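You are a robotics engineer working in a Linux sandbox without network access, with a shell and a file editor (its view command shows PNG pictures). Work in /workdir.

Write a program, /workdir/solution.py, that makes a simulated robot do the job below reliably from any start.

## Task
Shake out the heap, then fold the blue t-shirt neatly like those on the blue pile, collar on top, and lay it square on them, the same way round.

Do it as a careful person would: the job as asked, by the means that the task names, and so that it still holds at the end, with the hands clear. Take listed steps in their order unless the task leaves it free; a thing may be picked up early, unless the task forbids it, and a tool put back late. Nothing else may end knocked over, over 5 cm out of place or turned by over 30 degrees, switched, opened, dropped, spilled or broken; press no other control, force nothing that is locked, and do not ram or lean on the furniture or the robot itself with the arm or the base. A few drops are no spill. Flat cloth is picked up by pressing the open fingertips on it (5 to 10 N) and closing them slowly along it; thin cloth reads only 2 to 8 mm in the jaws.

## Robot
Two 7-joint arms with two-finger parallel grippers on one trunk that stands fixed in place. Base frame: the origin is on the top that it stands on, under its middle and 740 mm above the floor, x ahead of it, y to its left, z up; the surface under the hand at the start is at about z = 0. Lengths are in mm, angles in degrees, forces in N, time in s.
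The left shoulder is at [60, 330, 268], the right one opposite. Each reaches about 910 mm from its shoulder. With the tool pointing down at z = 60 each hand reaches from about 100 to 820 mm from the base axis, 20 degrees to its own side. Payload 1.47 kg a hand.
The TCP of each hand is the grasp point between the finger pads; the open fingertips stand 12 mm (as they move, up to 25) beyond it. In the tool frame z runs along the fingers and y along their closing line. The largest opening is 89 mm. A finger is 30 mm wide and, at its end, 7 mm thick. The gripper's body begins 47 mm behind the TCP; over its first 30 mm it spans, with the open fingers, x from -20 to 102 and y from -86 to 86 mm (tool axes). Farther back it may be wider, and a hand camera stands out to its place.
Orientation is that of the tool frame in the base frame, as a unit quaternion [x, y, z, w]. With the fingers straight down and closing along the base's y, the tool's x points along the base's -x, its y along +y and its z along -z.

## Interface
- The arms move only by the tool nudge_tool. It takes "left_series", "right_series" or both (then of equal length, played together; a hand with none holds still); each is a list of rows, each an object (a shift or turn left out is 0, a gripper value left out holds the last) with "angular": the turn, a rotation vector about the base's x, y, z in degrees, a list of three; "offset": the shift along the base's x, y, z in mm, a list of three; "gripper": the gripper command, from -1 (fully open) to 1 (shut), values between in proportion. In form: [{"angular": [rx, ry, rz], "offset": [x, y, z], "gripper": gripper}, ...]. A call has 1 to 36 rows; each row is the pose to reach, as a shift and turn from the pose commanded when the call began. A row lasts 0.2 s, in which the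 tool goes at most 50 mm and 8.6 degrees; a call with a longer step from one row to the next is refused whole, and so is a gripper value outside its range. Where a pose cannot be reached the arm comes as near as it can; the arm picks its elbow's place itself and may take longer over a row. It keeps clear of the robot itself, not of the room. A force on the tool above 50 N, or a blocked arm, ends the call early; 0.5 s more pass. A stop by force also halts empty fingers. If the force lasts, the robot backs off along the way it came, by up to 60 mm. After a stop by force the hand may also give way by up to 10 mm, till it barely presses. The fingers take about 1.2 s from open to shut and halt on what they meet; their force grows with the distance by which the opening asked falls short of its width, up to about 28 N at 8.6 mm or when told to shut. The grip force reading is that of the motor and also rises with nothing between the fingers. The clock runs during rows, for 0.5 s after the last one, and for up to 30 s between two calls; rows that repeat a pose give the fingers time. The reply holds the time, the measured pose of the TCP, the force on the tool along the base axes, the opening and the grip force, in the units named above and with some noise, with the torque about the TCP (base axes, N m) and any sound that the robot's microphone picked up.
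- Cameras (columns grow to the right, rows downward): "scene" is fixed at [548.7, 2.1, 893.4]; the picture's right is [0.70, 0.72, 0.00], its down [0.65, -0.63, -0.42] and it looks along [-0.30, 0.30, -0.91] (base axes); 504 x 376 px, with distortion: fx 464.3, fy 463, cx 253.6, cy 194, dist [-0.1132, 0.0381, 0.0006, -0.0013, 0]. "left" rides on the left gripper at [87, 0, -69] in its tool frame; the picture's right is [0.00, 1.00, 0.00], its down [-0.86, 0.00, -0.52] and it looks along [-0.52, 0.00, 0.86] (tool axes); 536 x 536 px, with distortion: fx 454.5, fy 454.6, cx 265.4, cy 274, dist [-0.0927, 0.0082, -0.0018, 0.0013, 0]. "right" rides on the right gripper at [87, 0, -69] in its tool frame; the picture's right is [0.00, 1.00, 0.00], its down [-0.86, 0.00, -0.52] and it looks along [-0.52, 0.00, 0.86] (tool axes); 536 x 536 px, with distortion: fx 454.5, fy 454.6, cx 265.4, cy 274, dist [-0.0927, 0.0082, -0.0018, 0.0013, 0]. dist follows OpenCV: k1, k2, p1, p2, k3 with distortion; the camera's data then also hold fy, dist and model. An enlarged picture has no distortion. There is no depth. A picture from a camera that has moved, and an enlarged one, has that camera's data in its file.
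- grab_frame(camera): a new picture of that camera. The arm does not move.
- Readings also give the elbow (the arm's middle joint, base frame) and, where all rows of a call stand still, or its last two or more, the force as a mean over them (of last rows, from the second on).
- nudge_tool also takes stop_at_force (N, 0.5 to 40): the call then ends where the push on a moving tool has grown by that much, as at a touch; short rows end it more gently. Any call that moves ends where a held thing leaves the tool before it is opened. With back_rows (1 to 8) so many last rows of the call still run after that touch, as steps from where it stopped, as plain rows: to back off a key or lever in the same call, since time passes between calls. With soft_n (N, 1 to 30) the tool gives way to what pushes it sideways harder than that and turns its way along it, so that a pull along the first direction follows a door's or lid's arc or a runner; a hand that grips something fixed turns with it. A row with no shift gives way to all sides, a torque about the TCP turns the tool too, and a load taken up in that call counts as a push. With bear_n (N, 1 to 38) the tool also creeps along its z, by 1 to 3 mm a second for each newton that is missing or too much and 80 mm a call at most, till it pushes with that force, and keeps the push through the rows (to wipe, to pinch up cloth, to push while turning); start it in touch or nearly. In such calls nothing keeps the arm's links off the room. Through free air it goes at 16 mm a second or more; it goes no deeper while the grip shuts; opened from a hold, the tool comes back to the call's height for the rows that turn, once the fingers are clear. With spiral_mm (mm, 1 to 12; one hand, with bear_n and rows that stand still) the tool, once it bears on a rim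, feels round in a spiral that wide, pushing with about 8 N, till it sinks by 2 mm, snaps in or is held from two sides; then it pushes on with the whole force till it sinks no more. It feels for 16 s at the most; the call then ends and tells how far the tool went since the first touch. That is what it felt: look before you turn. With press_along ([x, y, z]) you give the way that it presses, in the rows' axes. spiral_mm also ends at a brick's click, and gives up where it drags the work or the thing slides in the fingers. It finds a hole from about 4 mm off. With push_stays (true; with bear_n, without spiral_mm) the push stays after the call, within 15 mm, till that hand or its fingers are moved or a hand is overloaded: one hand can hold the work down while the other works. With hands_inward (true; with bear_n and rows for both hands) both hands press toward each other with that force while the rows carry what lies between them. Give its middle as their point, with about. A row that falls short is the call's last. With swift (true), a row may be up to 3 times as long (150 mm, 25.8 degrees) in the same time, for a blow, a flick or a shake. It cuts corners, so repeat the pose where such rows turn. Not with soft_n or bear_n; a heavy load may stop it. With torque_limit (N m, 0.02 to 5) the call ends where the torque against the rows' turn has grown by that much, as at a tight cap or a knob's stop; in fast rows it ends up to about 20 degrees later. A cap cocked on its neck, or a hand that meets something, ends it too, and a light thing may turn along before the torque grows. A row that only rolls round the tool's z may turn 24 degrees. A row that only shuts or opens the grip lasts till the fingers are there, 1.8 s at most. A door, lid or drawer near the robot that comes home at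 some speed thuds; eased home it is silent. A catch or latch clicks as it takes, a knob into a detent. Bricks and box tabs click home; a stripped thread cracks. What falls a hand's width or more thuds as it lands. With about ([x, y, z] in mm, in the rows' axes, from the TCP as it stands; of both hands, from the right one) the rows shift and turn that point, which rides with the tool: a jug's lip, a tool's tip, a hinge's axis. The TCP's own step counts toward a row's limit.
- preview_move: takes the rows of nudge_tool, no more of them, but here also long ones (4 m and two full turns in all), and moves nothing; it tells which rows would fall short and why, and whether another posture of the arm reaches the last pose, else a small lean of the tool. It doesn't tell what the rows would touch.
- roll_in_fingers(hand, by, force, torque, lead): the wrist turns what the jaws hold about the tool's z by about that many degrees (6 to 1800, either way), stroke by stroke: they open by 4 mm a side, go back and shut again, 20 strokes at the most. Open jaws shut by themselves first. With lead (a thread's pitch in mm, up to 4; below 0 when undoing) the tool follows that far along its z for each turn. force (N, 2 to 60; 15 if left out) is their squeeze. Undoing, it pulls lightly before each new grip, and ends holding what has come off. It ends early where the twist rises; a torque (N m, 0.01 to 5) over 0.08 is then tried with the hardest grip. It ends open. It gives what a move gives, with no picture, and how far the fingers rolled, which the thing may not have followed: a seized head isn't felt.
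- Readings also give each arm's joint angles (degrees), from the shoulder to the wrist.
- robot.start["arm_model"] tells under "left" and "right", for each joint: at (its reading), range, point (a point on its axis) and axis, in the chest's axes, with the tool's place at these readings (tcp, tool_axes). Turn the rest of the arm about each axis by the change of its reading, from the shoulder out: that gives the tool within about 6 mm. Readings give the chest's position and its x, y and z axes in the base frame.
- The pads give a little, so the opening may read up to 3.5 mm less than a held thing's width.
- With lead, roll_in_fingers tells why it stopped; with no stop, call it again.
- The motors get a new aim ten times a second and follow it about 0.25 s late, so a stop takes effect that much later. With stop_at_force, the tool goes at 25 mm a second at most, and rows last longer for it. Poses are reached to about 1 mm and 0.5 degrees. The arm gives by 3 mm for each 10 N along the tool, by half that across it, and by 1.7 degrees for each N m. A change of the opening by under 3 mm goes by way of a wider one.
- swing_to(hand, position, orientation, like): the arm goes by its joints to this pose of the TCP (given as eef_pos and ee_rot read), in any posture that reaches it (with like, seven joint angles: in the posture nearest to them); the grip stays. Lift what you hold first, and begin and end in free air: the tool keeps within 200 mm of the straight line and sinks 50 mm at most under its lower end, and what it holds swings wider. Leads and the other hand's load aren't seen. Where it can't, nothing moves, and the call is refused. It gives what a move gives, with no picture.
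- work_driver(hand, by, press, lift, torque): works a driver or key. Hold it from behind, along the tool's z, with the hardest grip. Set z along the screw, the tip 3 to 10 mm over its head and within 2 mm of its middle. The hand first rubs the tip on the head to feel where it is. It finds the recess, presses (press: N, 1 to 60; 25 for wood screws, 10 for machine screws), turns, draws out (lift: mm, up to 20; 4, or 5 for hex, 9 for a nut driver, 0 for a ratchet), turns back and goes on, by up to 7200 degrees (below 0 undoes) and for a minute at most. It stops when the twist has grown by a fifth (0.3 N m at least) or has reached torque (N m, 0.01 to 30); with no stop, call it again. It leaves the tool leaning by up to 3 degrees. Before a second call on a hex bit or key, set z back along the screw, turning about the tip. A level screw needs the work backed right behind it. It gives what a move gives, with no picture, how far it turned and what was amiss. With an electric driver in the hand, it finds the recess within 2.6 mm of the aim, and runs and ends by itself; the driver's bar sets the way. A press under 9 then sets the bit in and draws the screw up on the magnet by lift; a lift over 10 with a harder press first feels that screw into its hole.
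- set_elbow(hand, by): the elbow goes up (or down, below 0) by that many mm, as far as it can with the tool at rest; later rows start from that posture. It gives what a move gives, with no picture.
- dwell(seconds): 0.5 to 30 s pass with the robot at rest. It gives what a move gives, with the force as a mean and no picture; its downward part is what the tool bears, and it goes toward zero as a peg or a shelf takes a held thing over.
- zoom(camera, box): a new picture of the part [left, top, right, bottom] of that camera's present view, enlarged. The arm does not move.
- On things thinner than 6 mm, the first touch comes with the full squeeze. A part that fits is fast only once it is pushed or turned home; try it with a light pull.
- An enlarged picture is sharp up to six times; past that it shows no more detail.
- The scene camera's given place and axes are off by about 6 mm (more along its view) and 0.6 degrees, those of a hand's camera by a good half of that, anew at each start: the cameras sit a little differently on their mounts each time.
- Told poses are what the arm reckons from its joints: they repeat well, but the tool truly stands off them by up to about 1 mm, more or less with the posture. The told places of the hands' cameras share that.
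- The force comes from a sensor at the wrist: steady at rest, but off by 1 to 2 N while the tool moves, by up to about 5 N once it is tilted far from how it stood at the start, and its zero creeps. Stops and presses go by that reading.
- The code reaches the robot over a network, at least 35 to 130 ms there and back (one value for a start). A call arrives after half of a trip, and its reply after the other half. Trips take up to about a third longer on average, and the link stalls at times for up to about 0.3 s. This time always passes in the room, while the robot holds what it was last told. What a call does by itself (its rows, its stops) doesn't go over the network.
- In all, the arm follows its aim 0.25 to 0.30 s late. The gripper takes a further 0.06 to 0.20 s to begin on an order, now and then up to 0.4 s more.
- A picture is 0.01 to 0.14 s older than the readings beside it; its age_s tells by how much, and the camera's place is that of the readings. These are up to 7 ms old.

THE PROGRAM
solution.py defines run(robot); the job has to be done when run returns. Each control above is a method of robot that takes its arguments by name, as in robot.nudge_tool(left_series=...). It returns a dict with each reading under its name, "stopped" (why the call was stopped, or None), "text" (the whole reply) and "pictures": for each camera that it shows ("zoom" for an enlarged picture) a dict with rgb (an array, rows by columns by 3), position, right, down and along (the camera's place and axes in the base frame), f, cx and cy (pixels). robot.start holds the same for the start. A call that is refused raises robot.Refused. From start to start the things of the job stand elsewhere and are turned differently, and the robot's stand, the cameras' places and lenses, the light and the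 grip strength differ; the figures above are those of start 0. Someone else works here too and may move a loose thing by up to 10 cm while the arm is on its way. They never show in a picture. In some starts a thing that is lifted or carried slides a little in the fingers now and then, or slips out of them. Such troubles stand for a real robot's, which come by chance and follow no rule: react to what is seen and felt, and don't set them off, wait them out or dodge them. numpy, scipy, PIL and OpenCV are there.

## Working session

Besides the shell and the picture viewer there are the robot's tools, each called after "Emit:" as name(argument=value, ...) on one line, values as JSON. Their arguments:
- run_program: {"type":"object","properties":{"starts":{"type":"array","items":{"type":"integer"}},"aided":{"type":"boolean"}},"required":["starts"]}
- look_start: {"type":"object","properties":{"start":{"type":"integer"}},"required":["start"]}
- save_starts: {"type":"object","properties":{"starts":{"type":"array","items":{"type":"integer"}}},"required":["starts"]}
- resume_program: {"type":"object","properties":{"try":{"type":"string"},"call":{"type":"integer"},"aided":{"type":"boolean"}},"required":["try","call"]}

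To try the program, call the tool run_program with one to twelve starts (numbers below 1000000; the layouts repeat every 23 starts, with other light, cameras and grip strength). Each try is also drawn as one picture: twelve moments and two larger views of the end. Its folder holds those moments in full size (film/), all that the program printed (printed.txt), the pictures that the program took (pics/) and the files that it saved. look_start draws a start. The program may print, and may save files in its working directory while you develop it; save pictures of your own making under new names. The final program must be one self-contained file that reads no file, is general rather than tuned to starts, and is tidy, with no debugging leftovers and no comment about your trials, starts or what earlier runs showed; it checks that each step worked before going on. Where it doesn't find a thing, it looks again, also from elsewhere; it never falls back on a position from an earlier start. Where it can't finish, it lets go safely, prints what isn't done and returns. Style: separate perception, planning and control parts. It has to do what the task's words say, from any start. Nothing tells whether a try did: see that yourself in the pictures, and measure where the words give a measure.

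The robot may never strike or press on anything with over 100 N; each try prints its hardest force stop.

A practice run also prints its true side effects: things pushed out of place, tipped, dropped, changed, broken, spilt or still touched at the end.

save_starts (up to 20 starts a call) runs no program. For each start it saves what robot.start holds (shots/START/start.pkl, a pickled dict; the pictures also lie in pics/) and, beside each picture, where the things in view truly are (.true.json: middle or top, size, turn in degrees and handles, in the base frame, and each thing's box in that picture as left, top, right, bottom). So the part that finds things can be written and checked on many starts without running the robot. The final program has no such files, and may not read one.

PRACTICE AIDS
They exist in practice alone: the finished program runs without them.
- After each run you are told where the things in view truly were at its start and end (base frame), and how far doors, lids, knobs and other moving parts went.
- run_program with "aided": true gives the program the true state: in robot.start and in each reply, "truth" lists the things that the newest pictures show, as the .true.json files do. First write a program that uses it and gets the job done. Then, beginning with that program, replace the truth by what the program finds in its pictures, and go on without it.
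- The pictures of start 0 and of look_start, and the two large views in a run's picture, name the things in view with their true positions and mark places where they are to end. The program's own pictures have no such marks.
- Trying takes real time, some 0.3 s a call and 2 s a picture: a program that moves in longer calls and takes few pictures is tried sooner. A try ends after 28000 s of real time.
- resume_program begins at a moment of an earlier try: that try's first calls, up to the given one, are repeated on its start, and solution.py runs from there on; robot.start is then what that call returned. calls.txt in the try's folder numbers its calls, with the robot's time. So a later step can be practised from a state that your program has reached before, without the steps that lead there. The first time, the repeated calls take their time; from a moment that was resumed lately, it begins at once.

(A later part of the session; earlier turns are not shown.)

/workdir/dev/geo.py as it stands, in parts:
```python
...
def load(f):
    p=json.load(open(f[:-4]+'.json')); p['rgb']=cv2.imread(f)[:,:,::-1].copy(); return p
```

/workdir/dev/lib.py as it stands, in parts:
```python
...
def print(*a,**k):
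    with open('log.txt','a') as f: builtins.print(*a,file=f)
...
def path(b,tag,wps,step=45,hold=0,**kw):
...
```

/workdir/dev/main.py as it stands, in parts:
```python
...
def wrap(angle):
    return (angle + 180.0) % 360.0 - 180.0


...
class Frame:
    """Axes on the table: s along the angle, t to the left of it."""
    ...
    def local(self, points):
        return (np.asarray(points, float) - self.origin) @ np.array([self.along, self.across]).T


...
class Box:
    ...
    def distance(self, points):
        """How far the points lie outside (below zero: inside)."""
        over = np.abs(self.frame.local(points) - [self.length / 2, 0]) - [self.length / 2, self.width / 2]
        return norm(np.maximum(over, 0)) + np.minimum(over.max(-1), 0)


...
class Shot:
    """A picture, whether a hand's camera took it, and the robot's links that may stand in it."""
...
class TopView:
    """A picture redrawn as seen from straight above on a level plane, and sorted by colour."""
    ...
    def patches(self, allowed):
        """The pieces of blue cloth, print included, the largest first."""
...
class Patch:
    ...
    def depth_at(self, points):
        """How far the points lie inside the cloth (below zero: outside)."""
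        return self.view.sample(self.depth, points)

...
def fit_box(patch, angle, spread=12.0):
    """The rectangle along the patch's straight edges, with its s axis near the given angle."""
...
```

Emit:
run_program(starts=[2602,2604,2582,2583,2584,2585,2586,2587,2588,2589,2590,2591])

```text
start 2602: the program ran to its end; ended at 250 s after 119 calls; force stops 0; side effects: none; picture: runs/051_start2602/film.png
truly, at the start (base frame, mm): blue t-shirt middle [366.0, -375.0, 36.0], its own corners (two of the hem, then the upper outer ends) [[415.0, -313.0, 2.0], [379.0, -377.0, 2.0], [264.0, -357.0, 1.0], [466.0, -382.0, 1.0]], the middle of its top edge [306.0, -433.0, 5.0], 20% lying open; folded blue t-shirt middle [623.0, -217.0, 31.0], turned 125.0 degrees; folded blue t-shirt middle [614.0, -222.0, 10.0], turned 122.0 degrees
truly, at the end (base frame, mm): blue t-shirt middle [642.0, -217.0, 54.0], its own corners (two of the hem, then the upper outer ends) [[602.0, -277.0, 53.0], [564.0, -231.0, 47.0], [544.0, -186.0, 47.0], [663.0, -293.0, 51.0]], the middle of its top edge [543.0, -281.0, 41.0], 27% lying open; folded blue t-shirt middle [637.0, -205.0, 31.0], turned 127.0 degrees; folded blue t-shirt middle [617.0, -219.0, 10.0], turned 123.0 degrees
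The shirt lies folded on the pile.

start 2604: the program ran to its end; ended at 290 s after 145 calls; force stops 0; side effects: none; picture: runs/051_start2604/film.png
truly, at the start (base frame, mm): blue t-shirt middle [413.0, 454.0, 36.0], its own corners (two of the hem, then the upper outer ends) [[335.0, 468.0, 2.0], [408.0, 466.0, 2.0], [443.0, 355.0, 1.0], [373.0, 545.0, 1.0]], the middle of its top edge [492.0, 428.0, 5.0], 20% lying open
truly, at the end (base frame, mm): blue t-shirt middle [99.0, 547.0, 55.0], its own corners (two of the hem, then the upper outer ends) [[158.0, 571.0, 50.0], [160.0, 551.0, 47.0], [122.0, 556.0, 51.0], [136.0, 594.0, 64.0]], the middle of its top edge [224.0, 565.0, 43.0], 28% lying open; folded blue t-shirt middle [114.0, 545.0, 31.0], turned -79.0 degrees; folded blue t-shirt middle [125.0, 557.0, 10.0], turned -81.0 degrees
The shirt lies folded on the pile.

start 2582: the program ran to its end; ended at 235 s after 121 calls; force stops 0; side effects: none; picture: runs/051_start2582/film.png
truly, at the start (base frame, mm): blue t-shirt middle [457.0, 147.0, 36.0], its own corners (two of the hem, then the upper outer ends) [[404.0, 206.0, 2.0], [461.0, 160.0, 2.0], [421.0, 50.0, 1.0], [482.0, 244.0, 1.0]], the middle of its top edge [503.0, 78.0, 5.0], 19% lying open; folded blue t-shirt middle [359.0, 484.0, 31.0], turned -138.0 degrees; folded blue t-shirt middle [367.0, 478.0, 10.0], turned -140.0 degrees
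truly, at the end (base frame, mm): blue t-shirt middle [351.0, 500.0, 56.0], its own corners (two of the hem, then the upper outer ends) [[410.0, 455.0, 45.0], [389.0, 449.0, 47.0], [341.0, 451.0, 64.0], [432.0, 545.0, 42.0]], the middle of its top edge [425.0, 411.0, 45.0], 25% lying open; folded blue t-shirt middle [359.0, 485.0, 31.0], turned -138.0 degrees; folded blue t-shirt middle [367.0, 478.0, 10.0], turned -140.0 degrees
The shirt lies folded on the pile.

start 2583: the program ran to its end; ended at 228 s after 120 calls; force stops 0; side effects: none; picture: runs/051_start2583/film.png
truly, at the start (base frame, mm): blue t-shirt middle [483.0, 157.0, 36.0], its own corners (two of the hem, then the upper outer ends) [[411.0, 189.0, 2.0], [481.0, 170.0, 2.0], [489.0, 53.0, 1.0], [466.0, 255.0, 1.0]], the middle of its top edge [553.0, 112.0, 5.0], 19% lying open; folded blue t-shirt middle [325.0, 446.0, 31.0], turned -137.0 degrees; folded blue t-shirt middle [332.0, 440.0, 10.0], turned -139.0 degrees
truly, at the end (base frame, mm): blue t-shirt middle [311.0, 455.0, 55.0], its own corners (two of the hem, then the upper outer ends) [[366.0, 404.0, 51.0], [342.0, 388.0, 51.0], [287.0, 403.0, 67.0], [366.0, 473.0, 67.0]], the middle of its top edge [382.0, 359.0, 43.0], 26% lying open; folded blue t-shirt middle [324.0, 446.0, 31.0], turned -137.0 degrees; folded blue t-shirt middle [332.0, 440.0, 10.0], turned -139.0 degrees
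The shirt lies folded on the pile.

start 2584: the program ran to its end; ended at 224 s after 125 calls; force stops 0; side effects: none; picture: runs/051_start2584/film.png
truly, at the start (base frame, mm): blue t-shirt middle [472.0, 147.0, 36.0], its own corners (two of the hem, then the upper outer ends) [[415.0, 202.0, 2.0], [475.0, 160.0, 2.0], [444.0, 47.0, 1.0], [489.0, 245.0, 1.0]], the middle of its top edge [524.0, 82.0, 5.0], 20% lying open; folded blue t-shirt middle [289.0, 431.0, 31.0], turned -135.0 degrees; folded blue t-shirt middle [298.0, 426.0, 10.0], turned -137.0 degrees
truly, at the end (base frame, mm): blue t-shirt middle [279.0, 434.0, 55.0], its own corners (two of the hem, then the upper outer ends) [[347.0, 398.0, 50.0], [327.0, 385.0, 56.0], [246.0, 352.0, 43.0], [327.0, 442.0, 66.0]], the middle of its top edge [362.0, 351.0, 43.0], 26% lying open; folded blue t-shirt middle [289.0, 431.0, 31.0], turned -135.0 degrees; folded blue t-shirt middle [298.0, 426.0, 10.0], turned -137.0 degrees
The shirt lies folded on the pile.

start 2585: the program ran to its end; ended at 233 s after 123 calls; force stops 0; side effects: none; picture: runs/051_start2585/film.png
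truly, at the start (base frame, mm): blue t-shirt middle [601.0, 273.0, 36.0], its own corners (two of the hem, then the upper outer ends) [[550.0, 333.0, 2.0], [605.0, 286.0, 2.0], [562.0, 177.0, 1.0], [628.0, 369.0, 1.0]], the middle of its top edge [646.0, 203.0, 5.0], 19% lying open; folded blue t-shirt middle [369.0, 480.0, 31.0], turned -142.0 degrees; folded blue t-shirt middle [373.0, 470.0, 10.0], turned -145.0 degrees
truly, at the end (base frame, mm): blue t-shirt middle [361.0, 481.0, 55.0], its own corners (two of the hem, then the upper outer ends) [[421.0, 424.0, 48.0], [378.0, 399.0, 55.0], [330.0, 432.0, 61.0], [417.0, 444.0, 52.0]], the middle of its top edge [409.0, 384.0, 43.0], 27% lying open; folded blue t-shirt middle [369.0, 480.0, 31.0], turned -142.0 degrees; folded blue t-shirt middle [373.0, 470.0, 10.0], turned -145.0 degrees
The shirt lies folded on the pile.

start 2586: the program ran to its end; ended at 220 s after 123 calls; force stops 0; side effects: none; picture: runs/051_start2586/film.png
truly, at the start (base frame, mm): blue t-shirt middle [466.0, 138.0, 36.0], its own corners (two of the hem, then the upper outer ends) [[434.0, 210.0, 2.0], [473.0, 149.0, 2.0], [401.0, 57.0, 1.0], [519.0, 222.0, 1.0]], the middle of its top edge [489.0, 57.0, 5.0], 19% lying open; folded blue t-shirt middle [356.0, 461.0, 31.0], turned -134.0 degrees; folded blue t-shirt middle [366.0, 456.0, 10.0], turned -137.0 degrees
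truly, at the end (base frame, mm): blue t-shirt middle [349.0, 470.0, 55.0], its own corners (two of the hem, then the upper outer ends) [[415.0, 423.0, 50.0], [384.0, 388.0, 51.0], [376.0, 447.0, 55.0], [363.0, 559.0, 57.0]], the middle of its top edge [438.0, 389.0, 43.0], 28% lying open; folded blue t-shirt middle [356.0, 461.0, 31.0], turned -134.0 degrees; folded blue t-shirt middle [366.0, 456.0, 10.0], turned -137.0 degrees
The shirt lies folded on the pile.

start 2587: the program ran to its end; ended at 237 s after 123 calls; force stops 0; side effects: none; picture: runs/051_start2587/film.png
truly, at the start (base frame, mm): blue t-shirt middle [589.0, 242.0, 36.0], its own corners (two of the hem, then the upper outer ends) [[522.0, 285.0, 2.0], [589.0, 255.0, 2.0], [580.0, 139.0, 1.0], [587.0, 342.0, 1.0]], the middle of its top edge [652.0, 187.0, 5.0], 19% lying open; folded blue t-shirt middle [414.0, 518.0, 31.0], turned -127.0 degrees; folded blue t-shirt middle [430.0, 518.0, 10.0], turned -129.0 degrees
truly, at the end (base frame, mm): blue t-shirt middle [402.0, 537.0, 56.0], its own corners (two of the hem, then the upper outer ends) [[447.0, 512.0, 52.0], [445.0, 488.0, 51.0], [408.0, 499.0, 67.0], [459.0, 563.0, 63.0]], the middle of its top edge [504.0, 460.0, 43.0], 27% lying open; folded blue t-shirt middle [414.0, 518.0, 31.0], turned -126.0 degrees; folded blue t-shirt middle [430.0, 518.0, 10.0], turned -129.0 degrees
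The shirt lies folded on the pile.

start 2588: the program ran to its end; ended at 513 s after 252 calls; force stops 0; side effects: none; picture: runs/051_start2588/film.png
truly, at the start (base frame, mm): blue t-shirt middle [491.0, 157.0, 36.0], its own corners (two of the hem, then the upper outer ends) [[427.0, 202.0, 2.0], [492.0, 170.0, 2.0], [478.0, 54.0, 1.0], [494.0, 257.0, 1.0]], the middle of its top edge [552.0, 100.0, 5.0], 20% lying open; folded blue t-shirt middle [294.0, 425.0, 31.0], turned -135.0 degrees; folded blue t-shirt middle [303.0, 420.0, 10.0], turned -137.0 degrees
truly, at the end (base frame, mm): blue t-shirt middle [293.0, 431.0, 54.0], its own corners (two of the hem, then the upper outer ends) [[334.0, 411.0, 50.0], [304.0, 364.0, 50.0], [283.0, 374.0, 66.0], [389.0, 454.0, 55.0]], the middle of its top edge [376.0, 346.0, 28.0], 29% lying open; folded blue t-shirt middle [289.0, 429.0, 31.0], turned -134.0 degrees; folded blue t-shirt middle [303.0, 421.0, 10.0], turned -137.0 degrees
Starting over: its width is not that of the pile.
The shirt lies folded on the pile.

start 2589: the program ran to its end; ended at 230 s after 124 calls; force stops 0; side effects: none; picture: runs/051_start2589/film.png
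truly, at the start (base frame, mm): blue t-shirt middle [537.0, 180.0, 36.0], its own corners (two of the hem, then the upper outer ends) [[466.0, 216.0, 2.0], [536.0, 194.0, 2.0], [538.0, 77.0, 1.0], [525.0, 279.0, 1.0]], the middle of its top edge [605.0, 133.0, 5.0], 20% lying open; folded blue t-shirt middle [345.0, 500.0, 31.0], turned -132.0 degrees; folded blue t-shirt middle [357.0, 496.0, 10.0], turned -134.0 degrees
truly, at the end (base frame, mm): blue t-shirt middle [328.0, 513.0, 55.0], its own corners (two of the hem, then the upper outer ends) [[396.0, 489.0, 45.0], [379.0, 467.0, 54.0], [313.0, 468.0, 50.0], [357.0, 500.0, 51.0]], the middle of its top edge [414.0, 425.0, 43.0], 28% lying open; folded blue t-shirt middle [344.0, 501.0, 31.0], turned -132.0 degrees; folded blue t-shirt middle [357.0, 496.0, 10.0], turned -134.0 degrees
The shirt lies folded on the pile.

start 2590: the program ran to its end; ended at 236 s after 124 calls; force stops 0; side effects: none; picture: runs/051_start2590/film.png
truly, at the start (base frame, mm): blue t-shirt middle [547.0, 206.0, 36.0], its own corners (two of the hem, then the upper outer ends) [[474.0, 236.0, 2.0], [545.0, 219.0, 2.0], [556.0, 103.0, 1.0], [527.0, 304.0, 1.0]], the middle of its top edge [619.0, 164.0, 5.0], 19% lying open; folded blue t-shirt middle [345.0, 478.0, 31.0], turned -143.0 degrees; folded blue t-shirt middle [349.0, 468.0, 10.0], turned -145.0 degrees
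truly, at the end (base frame, mm): blue t-shirt middle [344.0, 484.0, 55.0], its own corners (two of the hem, then the upper outer ends) [[394.0, 429.0, 57.0], [364.0, 403.0, 49.0], [317.0, 422.0, 59.0], [408.0, 487.0, 64.0]], the middle of its top edge [416.0, 396.0, 43.0], 26% lying open; folded blue t-shirt middle [344.0, 479.0, 31.0], turned -142.0 degrees; folded blue t-shirt middle [349.0, 468.0, 10.0], turned -145.0 degrees
The shirt lies folded on the pile.

start 2591: the program ran to its end; ended at 209 s after 113 calls; force stops 0; side effects: none; picture: runs/051_start2591/film.png
truly, at the start (base frame, mm): blue t-shirt middle [519.0, 161.0, 36.0], its own corners (two of the hem, then the upper outer ends) [[486.0, 233.0, 2.0], [526.0, 172.0, 2.0], [455.0, 79.0, 1.0], [571.0, 246.0, 1.0]], the middle of its top edge [543.0, 81.0, 5.0], 19% lying open; folded blue t-shirt middle [315.0, 431.0, 31.0], turned -139.0 degrees; folded blue t-shirt middle [321.0, 423.0, 10.0], turned -142.0 degrees
truly, at the end (base frame, mm): blue t-shirt middle [314.0, 440.0, 55.0], its own corners (two of the hem, then the upper outer ends) [[365.0, 410.0, 52.0], [328.0, 390.0, 50.0], [273.0, 359.0, 49.0], [388.0, 446.0, 51.0]], the middle of its top edge [397.0, 341.0, 43.0], 29% lying open; folded blue t-shirt middle [315.0, 431.0, 31.0], turned -139.0 degrees; folded blue t-shirt middle [321.0, 424.0, 10.0], turned -142.0 degrees
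The shirt lies folded on the pile.
```

```bash
cat /workdir/dev/fin2.py
```

```text
"""fin2.py RUN start:x,y,turn ... : last look in the true top pile shirt's axes, with its outline and the 25 mm band"""
import sys,glob,re; sys.path.insert(0,'/workdir/dev')
from main import *; from geo import load
T=[]; k=.75
for a in sys.argv[2:]:
    s,r=a.split(':'); x,y,t=map(float,r.split(',')); fr=Frame(np.array([x,y]),t-90)
    p=load(sorted(glob.glob(f'/workdir/runs/{sys.argv[1]}_start{s}/pics/*.png'))[-1])
    S,U=np.meshgrid(np.arange(-150,150,k),np.arange(-135,135,k),indexing='ij'); u,v,_=Shot(p,True).project(lifted(fr.world(np.stack([S,U],-1)),54))
    im=np.clip(cv2.remap(p['rgb'],u.astype(np.float32),v.astype(np.float32),cv2.INTER_LINEAR)[:,:,::-1]*1.3,0,255).astype(np.uint8).copy()
    for m,c in ((0,(255,255,255)),(25,(0,0,255))): cv2.rectangle(im,(int((135-94.5-m)/k),int((150-114.5-m)/k)),(int((135+94.5+m)/k),int((150+114.5+m)/k)),c,1)
    cv2.putText(im,s,(3,14),0,.5,(0,0,0),1,16); T.append(im)
n=5 if len(T)<=10 else 4
while len(T)%n: T.append(T[0]*0)
cv2.imwrite('/workdir/view/a.png',np.vstack([np.hstack(T[i:i+n]) for i in range(0,len(T),n)]))
```

```bash
cd /workdir/dev; python3 fin2.py 051 2602:637,-205,127 2604:114,545,-79 2582:359,485,-138 2583:324,446,-137 2584:289,431,-135 2585:369,480,-142 2586:356,461,-134 2587:414,518,-126 2588:289,429,-134 2589:344,501,-132 2590:344,479,-142 2591:315,431,-139
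```

```text
(no output)
```

View /workdir/view/a.png

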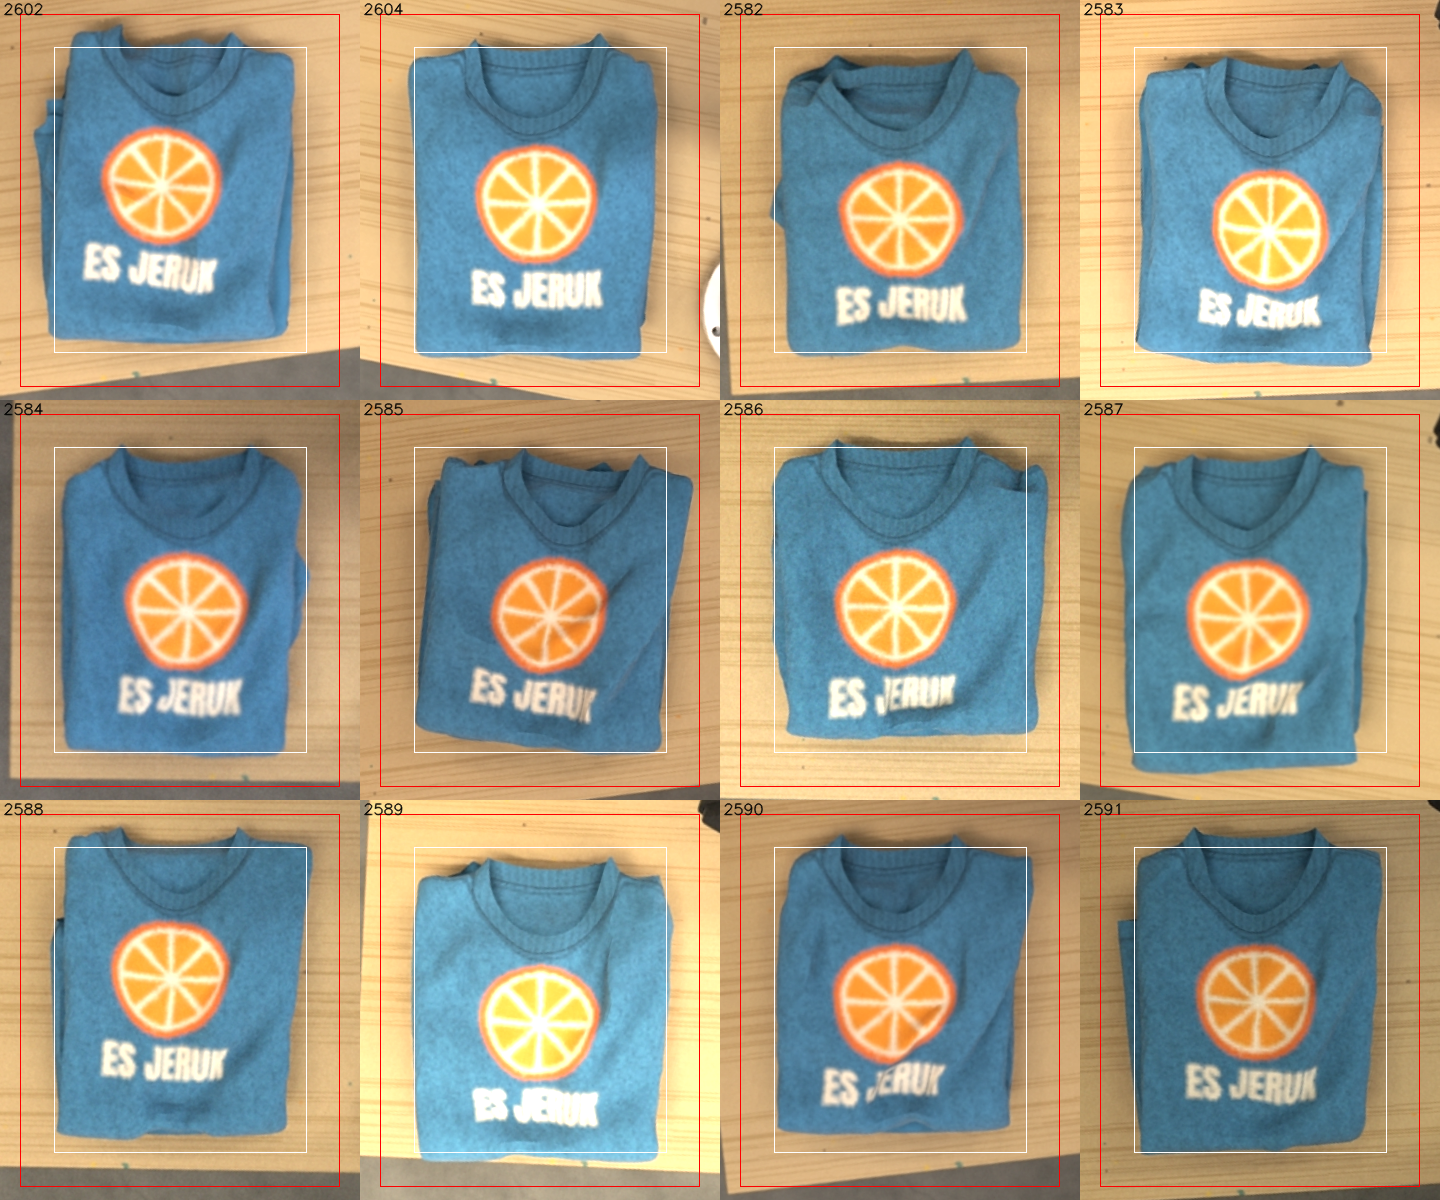

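```bash
cd /workdir/dev; cat > meas.py <<'E'
"""meas.py RUN start:x,y,turn ... : the last look measured in the true top pile shirt's axes"""
import sys,glob; sys.path.insert(0,'/workdir/dev')
from main import *; from geo import load
for a in sys.argv[2:]:
    s,r=a.split(':'); x,y,t=map(float,r.split(',')); fr=Frame(np.array([x,y]),t-90)
    p=load(sorted(glob.glob(f'/workdir/runs/{sys.argv[1]}_start{s}/pics/*.png'))[-1])
    v=TopView(Shot(p,True),(x,y),220,54,1.5); P=[q for q in v.patches(np.ones(v.seen.shape,bool)) if q.depth_at(np.array([[x,y]]))[0]>0][0]
    b=fit_box(P,fr.angle); l=fr.local(P.outline); c=fr.local(b.centre); own=b.frame.local(P.outline)
    print(s,'size %.0f x %.0f'%(b.length,b.width),'centre off %.0f %.0f'%tuple(c),'turn %.1f'%wrap(b.frame.angle-fr.angle),
      'edges top %.0f fold %.0f sides %.0f %.0f'%(-114.5-(c[0]-b.length/2),c[0]+b.length/2-114.5,c[1]+b.width/2-94.5,-94.5-(c[1]-b.width/2)),
      'beyond pile %.0f'%(np.abs(l)-[114.5,94.5]).max(),'out of own box %.0f'%b.distance(P.outline).max())
E
python3 meas.py 051 2602:637,-205,127 2604:114,545,-79 2582:359,485,-138 2583:324,446,-137 2584:289,431,-135 2585:369,480,-142 2586:356,461,-134 2587:414,518,-126 2588:289,429,-134 2589:344,501,-132 2590:344,479,-142 2591:315,431,-139; ls ../runs/051_start2588/pics/*.png | xargs -n1 basename | tr '\n' ' '; cat mont.py | head -20
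```

```text
2602 size 232 x 186 centre off -10 -10 turn -1.0 edges top 11 fold -9 sides -11 8 beyond pile 14 out of own box 6
2604 size 236 x 178 centre off -1 -4 turn -0.5 edges top 4 fold 3 sides -9 -1 beyond pile 8 out of own box 6
2582 size 221 x 178 centre off 3 1 turn 2.5 edges top -7 fold -1 sides -4 -7 beyond pile 2 out of own box 8
2583 size 227 x 180 centre off 9 1 turn -1.0 edges top -10 fold 7 sides -4 -5 beyond pile 9 out of own box 2
2584 size 228 x 176 centre off 1 -1 turn -1.5 edges top -2 fold 0 sides -7 -6 beyond pile 2 out of own box 8
2585 size 219 x 185 centre off 0 6 turn -6.5 edges top -5 fold -5 sides 4 -8 beyond pile 19 out of own box 5
2586 size 220 x 202 centre off -9 7 turn 1.0 edges top 4 fold -13 sides 13 -0 beyond pile 15 out of own box 4
2587 size 235 x 180 centre off 9 -12 turn 1.0 edges top -5 fold 12 sides -16 7 beyond pile 15 out of own box 3
2588 size 227 x 180 centre off -13 -3 turn -4.5 edges top 12 fold -14 sides -7 -2 beyond pile 13 out of own box 6
2589 size 222 x 191 centre off 8 -0 turn -1.5 edges top -11 fold 4 sides 0 1 beyond pile 6 out of own box 4
2590 size 219 x 177 centre off -10 -3 turn -1.5 edges top 5 fold -15 sides -9 -3 beyond pile 6 out of own box 11
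2591 size 238 x 183 centre off -7 -6 turn -2.0 edges top 12 fold -2 sides -9 3 beyond pile 12 out of own box 9
000_left.png 000_right.png 000_scene.png 001_scene.png 002_left.png 003_right.png 005_left.png 008_left.png 010_right.png 013_right.png 015_left.png 018_left.png 020_left.png 026_left.png 027_right.png 042_right.png 047_left.png 048_right.png 060_right.png 064_right.png 074_left.png 079_left.png 080_right.png 090_right.png 095_left.png 096_right.png 106_left.png 110_left.png 111_right.png 121_left.png 125_left.png 130_left.png 131_right.png 144_right.png 149_left.png 150_right.png 160_right.png 165_left.png 166_right.png 178_right.png 183_left.png 184_right.png 196_right.png 200_left.png 201_right.png 211_right.png 215_left.png 216_right.png 225_right.png 230_left.png 231_right.png 239_right.png 244_left.png 245_right.png 253_left.png 258_left.png 259_right.png 268_left.png 271_right.png 275_left.png 285_left.png 293_left.png import cv2,numpy as np,sys,glob
# usage: mont.py out cols size files...
out,cols,size=sys.argv[1],int(sys.argv[2]),int(sys.argv[3])
ims=[]
for f in sys.argv[4:]:
    im=cv2.imread(f); s=size/max(im.shape[:2]); im=cv2.resize(im,None,fx=s,fy=s,interpolation=cv2.INTER_AREA if s<1 else cv2.INTER_CUBIC)
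    ims.append((f,im))
H=max(i.shape[0] for f,i in ims); W=max(i.shape[1] for f,i in ims); T=[]
for f,im in ims:
    c=np.zeros((H,W,3),np.uint8); c[:im.shape[0],:im.shape[1]]=im
    p=f.split('/'); cv2.putText(c,(p[1].split('start')[-1]+' ' if len(p)>2 else '')+p[-1][:-4],(3,14),0,0.5,(0,0,255),1,cv2.LINE_AA); T.append(c)
while len(T)%cols: T.append(np.zeros_like(T[0]))
cv2.imwrite(out,np.vstack([np.hstack(T[i:i+cols]) for i in range(0,len(T),cols)]))
```

View /workdir/runs/051_start2585/film.png

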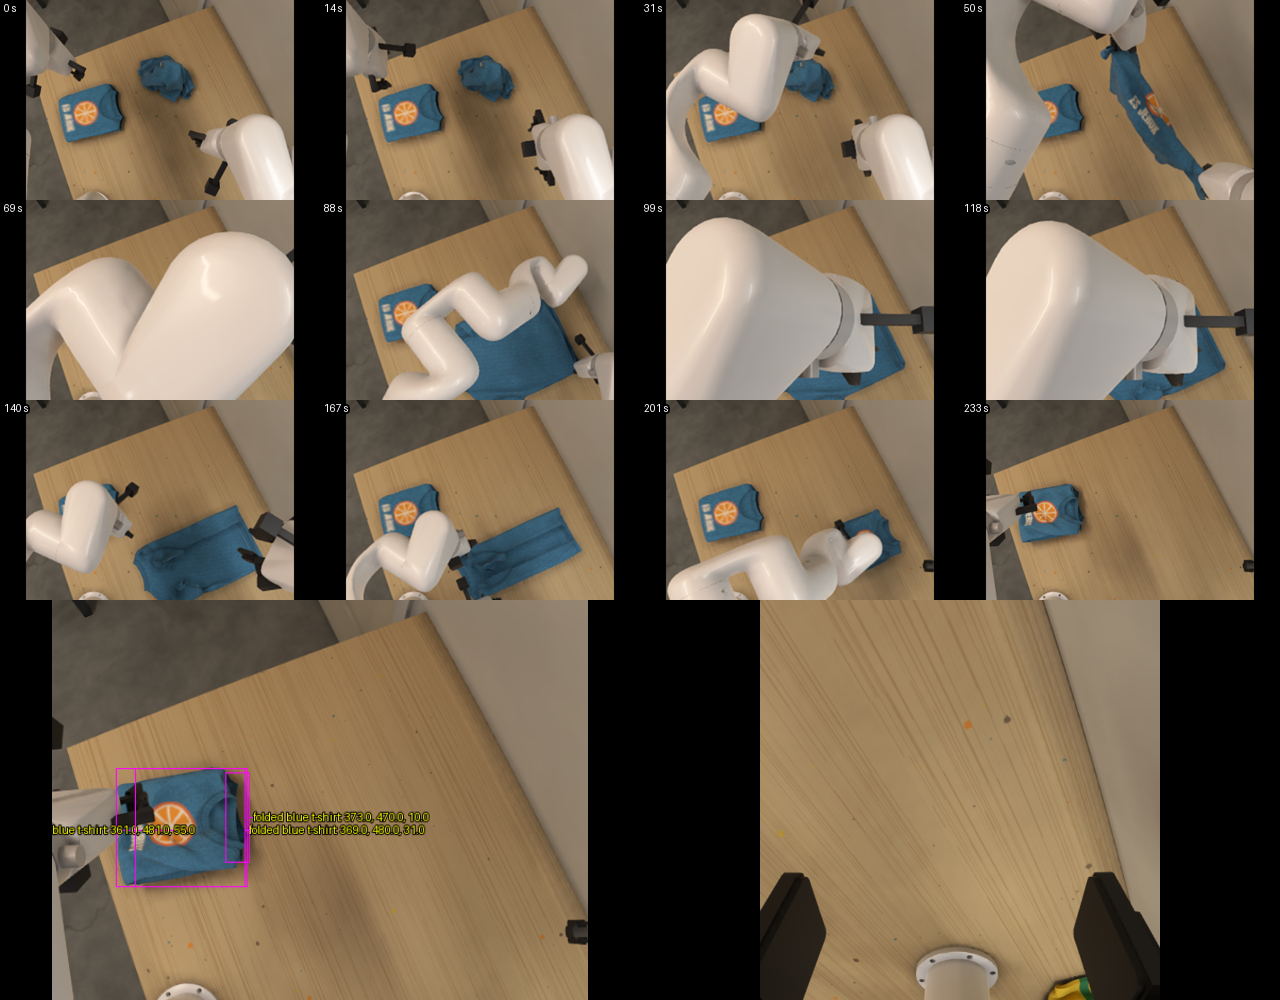

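```bash
cd /workdir; python3 dev/mont.py view/a.png 4 400 $(for n in 060_right 074_left 090_right 106_left 121_left 125_left 144_right 160_right; do echo runs/051_start2588/pics/$n.png; done)
```

```text
(no output)
```

View /workdir/view/a.png

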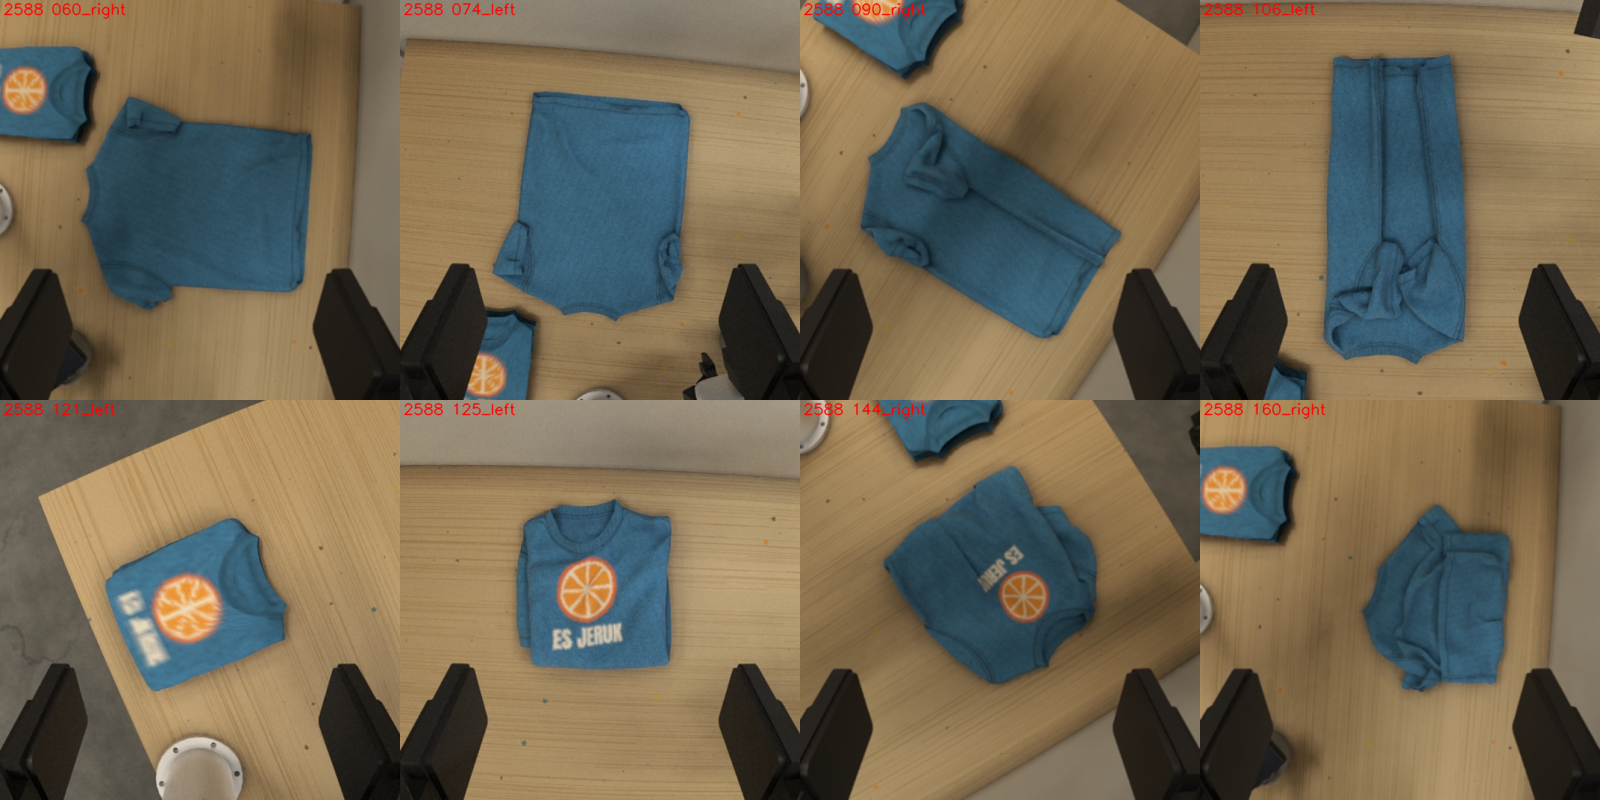

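Emit:
run_program(starts=[2603,2592,2593,2594,2595,2596,2597,2598,2599,2600,2601])

```text
start 2603: the program ran to its end; ended at 230 s after 123 calls; force stops 0; side effects: none; picture: runs/052_start2603/film.png
truly, at the start (base frame, mm): blue t-shirt middle [592.0, 284.0, 36.0], its own corners (two of the hem, then the upper outer ends) [[526.0, 328.0, 2.0], [592.0, 297.0, 2.0], [580.0, 181.0, 1.0], [592.0, 384.0, 1.0]], the middle of its top edge [654.0, 229.0, 5.0], 20% lying open; folded blue t-shirt middle [416.0, 526.0, 31.0], turned -128.0 degrees; folded blue t-shirt middle [431.0, 524.0, 10.0], turned -131.0 degrees
truly, at the end (base frame, mm): blue t-shirt middle [418.0, 537.0, 55.0], its own corners (two of the hem, then the upper outer ends) [[469.0, 509.0, 53.0], [464.0, 496.0, 55.0], [419.0, 472.0, 69.0], [458.0, 560.0, 62.0]], the middle of its top edge [519.0, 468.0, 40.0], 28% lying open; folded blue t-shirt middle [414.0, 527.0, 31.0], turned -128.0 degrees; folded blue t-shirt middle [431.0, 525.0, 10.0], turned -131.0 degrees
The shirt lies folded on the pile.

start 2592: the program ran to its end; ended at 649 s after 299 calls; force stops 0; side effects: none; picture: runs/052_start2592/film.png
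truly, at the start (base frame, mm): blue t-shirt middle [532.0, 226.0, 36.0], its own corners (two of the hem, then the upper outer ends) [[487.0, 292.0, 2.0], [537.0, 238.0, 2.0], [482.0, 135.0, 1.0], [570.0, 318.0, 1.0]], the middle of its top edge [568.0, 151.0, 5.0], 20% lying open; folded blue t-shirt middle [346.0, 475.0, 31.0], turned -132.0 degrees; folded blue t-shirt middle [358.0, 471.0, 10.0], turned -134.0 degrees
truly, at the end (base frame, mm): blue t-shirt middle [339.0, 482.0, 56.0], its own corners (two of the hem, then the upper outer ends) [[395.0, 454.0, 55.0], [351.0, 433.0, 47.0], [338.0, 423.0, 54.0], [397.0, 494.0, 64.0]], the middle of its top edge [419.0, 387.0, 43.0], 28% lying open; folded blue t-shirt middle [346.0, 475.0, 31.0], turned -132.0 degrees; folded blue t-shirt middle [358.0, 471.0, 10.0], turned -134.0 degrees
Starting over: its length does not suit the pile.
Setback: the left hand fell short of its goal
The shirt lies folded on the pile.

start 2593: the program ran to its end; ended at 251 s after 134 calls; force stops 0; side effects: none; picture: runs/052_start2593/film.png
truly, at the start (base frame, mm): blue t-shirt middle [652.0, 343.0, 36.0], its own corners (two of the hem, then the upper outer ends) [[621.0, 416.0, 2.0], [659.0, 354.0, 2.0], [586.0, 263.0, 1.0], [707.0, 427.0, 1.0]], the middle of its top edge [673.0, 263.0, 5.0], 20% lying open; folded blue t-shirt middle [497.0, 608.0, 31.0], turned -150.0 degrees; folded blue t-shirt middle [504.0, 601.0, 10.0], turned -152.0 degrees
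truly, at the end (base frame, mm): blue t-shirt middle [486.0, 623.0, 56.0], its own corners (two of the hem, then the upper outer ends) [[519.0, 552.0, 56.0], [488.0, 546.0, 53.0], [444.0, 578.0, 70.0], [543.0, 623.0, 63.0]], the middle of its top edge [533.0, 520.0, 43.0], 27% lying open; folded blue t-shirt middle [497.0, 608.0, 31.0], turned -150.0 degrees; folded blue t-shirt middle [504.0, 601.0, 10.0], turned -152.0 degrees
The shirt lies folded on the pile.

start 2594: the program ran to its end; ended at 236 s after 124 calls; force stops 0; side effects: none; picture: runs/052_start2594/film.png
truly, at the start (base frame, mm): blue t-shirt middle [457.0, 147.0, 36.0], its own corners (two of the hem, then the upper outer ends) [[399.0, 201.0, 2.0], [459.0, 160.0, 2.0], [428.0, 47.0, 1.0], [473.0, 246.0, 1.0]], the middle of its top edge [508.0, 82.0, 5.0], 19% lying open; folded blue t-shirt middle [307.0, 440.0, 31.0], turned -143.0 degrees; folded blue t-shirt middle [312.0, 431.0, 10.0], turned -146.0 degrees
truly, at the end (base frame, mm): blue t-shirt middle [285.0, 456.0, 54.0], its own corners (two of the hem, then the upper outer ends) [[336.0, 411.0, 48.0], [319.0, 407.0, 55.0], [236.0, 393.0, 44.0], [313.0, 450.0, 62.0]], the middle of its top edge [344.0, 352.0, 43.0], 27% lying open; folded blue t-shirt middle [307.0, 440.0, 31.0], turned -143.0 degrees; folded blue t-shirt middle [312.0, 431.0, 10.0], turned -146.0 degrees
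The shirt lies folded on the pile.

start 2595: the program ran to its end; ended at 232 s after 118 calls; force stops 0; side effects: none; picture: runs/052_start2595/film.png
truly, at the start (base frame, mm): blue t-shirt middle [615.0, 284.0, 36.0], its own corners (two of the hem, then the upper outer ends) [[577.0, 353.0, 2.0], [621.0, 295.0, 2.0], [557.0, 198.0, 1.0], [661.0, 372.0, 1.0]], the middle of its top edge [644.0, 205.0, 5.0], 20% lying open; folded blue t-shirt middle [487.0, 592.0, 31.0], turned -131.0 degrees; folded blue t-shirt middle [500.0, 588.0, 10.0], turned -134.0 degrees
truly, at the end (base frame, mm): blue t-shirt middle [470.0, 603.0, 58.0], its own corners (two of the hem, then the upper outer ends) [[504.0, 571.0, 61.0], [505.0, 550.0, 53.0], [442.0, 530.0, 63.0], [532.0, 618.0, 73.0]], the middle of its top edge [548.0, 519.0, 43.0], 25% lying open; folded blue t-shirt middle [486.0, 592.0, 31.0], turned -132.0 degrees; folded blue t-shirt middle [500.0, 588.0, 10.0], turned -134.0 degrees
The shirt lies folded on the pile.

start 2596: the program ran to its end; ended at 235 s after 117 calls; force stops 0; side effects: none; picture: runs/052_start2596/film.png
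truly, at the start (base frame, mm): blue t-shirt middle [497.0, 143.0, 36.0], its own corners (two of the hem, then the upper outer ends) [[451.0, 208.0, 2.0], [502.0, 156.0, 2.0], [450.0, 51.0, 1.0], [532.0, 237.0, 1.0]], the middle of its top edge [535.0, 69.0, 5.0], 19% lying open; folded blue t-shirt middle [309.0, 423.0, 31.0], turned -144.0 degrees; folded blue t-shirt middle [313.0, 414.0, 10.0], turned -146.0 degrees
truly, at the end (base frame, mm): blue t-shirt middle [291.0, 432.0, 55.0], its own corners (two of the hem, then the upper outer ends) [[335.0, 358.0, 45.0], [316.0, 356.0, 52.0], [302.0, 368.0, 54.0], [327.0, 476.0, 53.0]], the middle of its top edge [353.0, 328.0, 46.0], 26% lying open; folded blue t-shirt middle [309.0, 423.0, 31.0], turned -144.0 degrees; folded blue t-shirt middle [313.0, 414.0, 10.0], turned -146.0 degrees
The shirt lies folded on the pile.

start 2597: the program ran to its end; ended at 225 s after 118 calls; force stops 0; side effects: none; picture: runs/052_start2597/film.png
truly, at the start (base frame, mm): blue t-shirt middle [537.0, 196.0, 36.0], its own corners (two of the hem, then the upper outer ends) [[465.0, 230.0, 2.0], [535.0, 209.0, 2.0], [541.0, 92.0, 1.0], [522.0, 295.0, 1.0]], the middle of its top edge [606.0, 150.0, 5.0], 19% lying open; folded blue t-shirt middle [345.0, 459.0, 31.0], turned -130.0 degrees; folded blue t-shirt middle [359.0, 457.0, 10.0], turned -132.0 degrees
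truly, at the end (base frame, mm): blue t-shirt middle [331.0, 473.0, 57.0], its own corners (two of the hem, then the upper outer ends) [[394.0, 437.0, 47.0], [382.0, 438.0, 49.0], [306.0, 428.0, 57.0], [399.0, 477.0, 52.0]], the middle of its top edge [409.0, 394.0, 38.0], 24% lying open; folded blue t-shirt middle [325.0, 475.0, 31.0], turned -129.0 degrees; folded blue t-shirt middle [354.0, 461.0, 10.0], turned -132.0 degrees
The shirt lies folded on the pile.

start 2598: the program ran to its end; ended at 247 s after 127 calls; force stops 0; side effects: none; picture: runs/052_start2598/film.png
truly, at the start (base frame, mm): blue t-shirt middle [596.0, 314.0, 36.0], its own corners (two of the hem, then the upper outer ends) [[554.0, 382.0, 2.0], [602.0, 326.0, 2.0], [543.0, 225.0, 1.0], [637.0, 405.0, 1.0]], the middle of its top edge [629.0, 238.0, 5.0], 19% lying open; folded blue t-shirt middle [377.0, 519.0, 31.0], turned -132.0 degrees; folded blue t-shirt middle [389.0, 515.0, 10.0], turned -135.0 degrees
truly, at the end (base frame, mm): blue t-shirt middle [363.0, 530.0, 56.0], its own corners (two of the hem, then the upper outer ends) [[425.0, 491.0, 54.0], [407.0, 477.0, 49.0], [350.0, 461.0, 53.0], [401.0, 568.0, 60.0]], the middle of its top edge [445.0, 449.0, 43.0], 26% lying open; folded blue t-shirt middle [376.0, 520.0, 31.0], turned -132.0 degrees; folded blue t-shirt middle [389.0, 515.0, 10.0], turned -135.0 degrees
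The shirt lies folded on the pile.

start 2599: the program ran to its end; ended at 234 s after 123 calls; force stops 0; side effects: none; picture: runs/052_start2599/film.png
truly, at the start (base frame, mm): blue t-shirt middle [545.0, 201.0, 36.0], its own corners (two of the hem, then the upper outer ends) [[483.0, 250.0, 2.0], [546.0, 214.0, 2.0], [526.0, 99.0, 1.0], [553.0, 300.0, 1.0]], the middle of its top edge [603.0, 140.0, 5.0], 19% lying open; folded blue t-shirt middle [306.0, 450.0, 31.0], turned -130.0 degrees; folded blue t-shirt middle [320.0, 446.0, 10.0], turned -133.0 degrees
truly, at the end (base frame, mm): blue t-shirt middle [299.0, 466.0, 55.0], its own corners (two of the hem, then the upper outer ends) [[359.0, 436.0, 52.0], [327.0, 400.0, 49.0], [285.0, 436.0, 59.0], [386.0, 521.0, 42.0]], the middle of its top edge [388.0, 378.0, 43.0], 30% lying open; folded blue t-shirt middle [306.0, 450.0, 31.0], turned -130.0 degrees; folded blue t-shirt middle [320.0, 446.0, 10.0], turned -133.0 degrees
The shirt lies folded on the pile.

start 2600: the program ran to its end; ended at 226 s after 122 calls; force stops 0; side effects: none; picture: runs/052_start2600/film.png
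truly, at the start (base frame, mm): blue t-shirt middle [487.0, 148.0, 36.0], its own corners (two of the hem, then the upper outer ends) [[427.0, 199.0, 2.0], [489.0, 161.0, 2.0], [464.0, 47.0, 1.0], [498.0, 247.0, 1.0]], the middle of its top edge [542.0, 86.0, 5.0], 19% lying open; folded blue t-shirt middle [359.0, 472.0, 31.0], turned -127.0 degrees; folded blue t-shirt middle [374.0, 471.0, 10.0], turned -130.0 degrees
truly, at the end (base frame, mm): blue t-shirt middle [352.0, 489.0, 56.0], its own corners (two of the hem, then the upper outer ends) [[414.0, 453.0, 45.0], [375.0, 419.0, 48.0], [401.0, 464.0, 54.0], [363.0, 509.0, 57.0]], the middle of its top edge [449.0, 412.0, 43.0], 29% lying open; folded blue t-shirt middle [359.0, 472.0, 31.0], turned -127.0 degrees; folded blue t-shirt middle [374.0, 471.0, 10.0], turned -130.0 degrees
The shirt lies folded on the pile.

start 2601: the program ran to its end; ended at 238 s after 124 calls; force stops 0; side effects: none; picture: runs/052_start2601/film.png
truly, at the start (base frame, mm): blue t-shirt middle [531.0, 228.0, 36.0], its own corners (two of the hem, then the upper outer ends) [[475.0, 283.0, 2.0], [534.0, 240.0, 2.0], [501.0, 129.0, 1.0], [550.0, 325.0, 1.0]], the middle of its top edge [582.0, 161.0, 5.0], 19% lying open; folded blue t-shirt middle [404.0, 491.0, 31.0], turned -135.0 degrees; folded blue t-shirt middle [413.0, 486.0, 10.0], turned -137.0 degrees
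truly, at the end (base frame, mm): blue t-shirt middle [396.0, 510.0, 57.0], its own corners (two of the hem, then the upper outer ends) [[455.0, 468.0, 56.0], [432.0, 453.0, 57.0], [377.0, 442.0, 64.0], [409.0, 572.0, 59.0]], the middle of its top edge [487.0, 431.0, 43.0], 26% lying open; folded blue t-shirt middle [403.0, 492.0, 31.0], turned -134.0 degrees; folded blue t-shirt middle [413.0, 486.0, 10.0], turned -137.0 degrees
The shirt lies folded on the pile.
```

```bash
cd /workdir/dev; A="2603:414,527,-128 2592:346,475,-132 2593:497,608,-150 2594:307,440,-143 2595:486,592,-132 2596:309,423,-144 2597:325,475,-129 2598:376,520,-132 2599:306,450,-130 2600:359,472,-127 2601:403,492,-134"; python3 fin2.py 052 $A; python3 meas.py 052 $A
```

```text
2603 size 233 x 184 centre off -9 -10 turn 4.5 edges top 11 fold -7 sides -12 7 beyond pile 15 out of own box 9
2592 size 235 x 179 centre off -5 -7 turn -5.5 edges top 8 fold -2 sides -12 3 beyond pile 12 out of own box 5
2593 size 221 x 184 centre off 5 -0 turn -5.0 edges top -9 fold 1 sides -3 -3 beyond pile 15 out of own box 11
2594 size 230 x 186 centre off 18 5 turn 0.0 edges top -17 fold 19 sides 4 -7 beyond pile 23 out of own box 11
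2595 size 224 x 176 centre off 8 3 turn 0.0 edges top -10 fold 5 sides -3 -10 beyond pile 10 out of own box 14
2596 size 215 x 184 centre off 6 13 turn -3.0 edges top -13 fold -1 sides 10 -15 beyond pile 20 out of own box 6
2597 size 225 x 168 centre off -4 -1 turn -0.5 edges top 2 fold -7 sides -12 -9 beyond pile 3 out of own box 6
2598 size 227 x 181 centre off 9 1 turn -0.5 edges top -10 fold 8 sides -3 -4 beyond pile 11 out of own box 4
2599 size 233 x 197 centre off 4 -6 turn -3.0 edges top -2 fold 6 sides -2 10 beyond pile 24 out of own box 15
2600 size 228 x 200 centre off 2 -10 turn -3.0 edges top -3 fold 1 sides -4 15 beyond pile 18 out of own box 6
2601 size 223 x 183 centre off 3 -8 turn 3.0 edges top -6 fold -0 sides -11 5 beyond pile 10 out of own box 7
```

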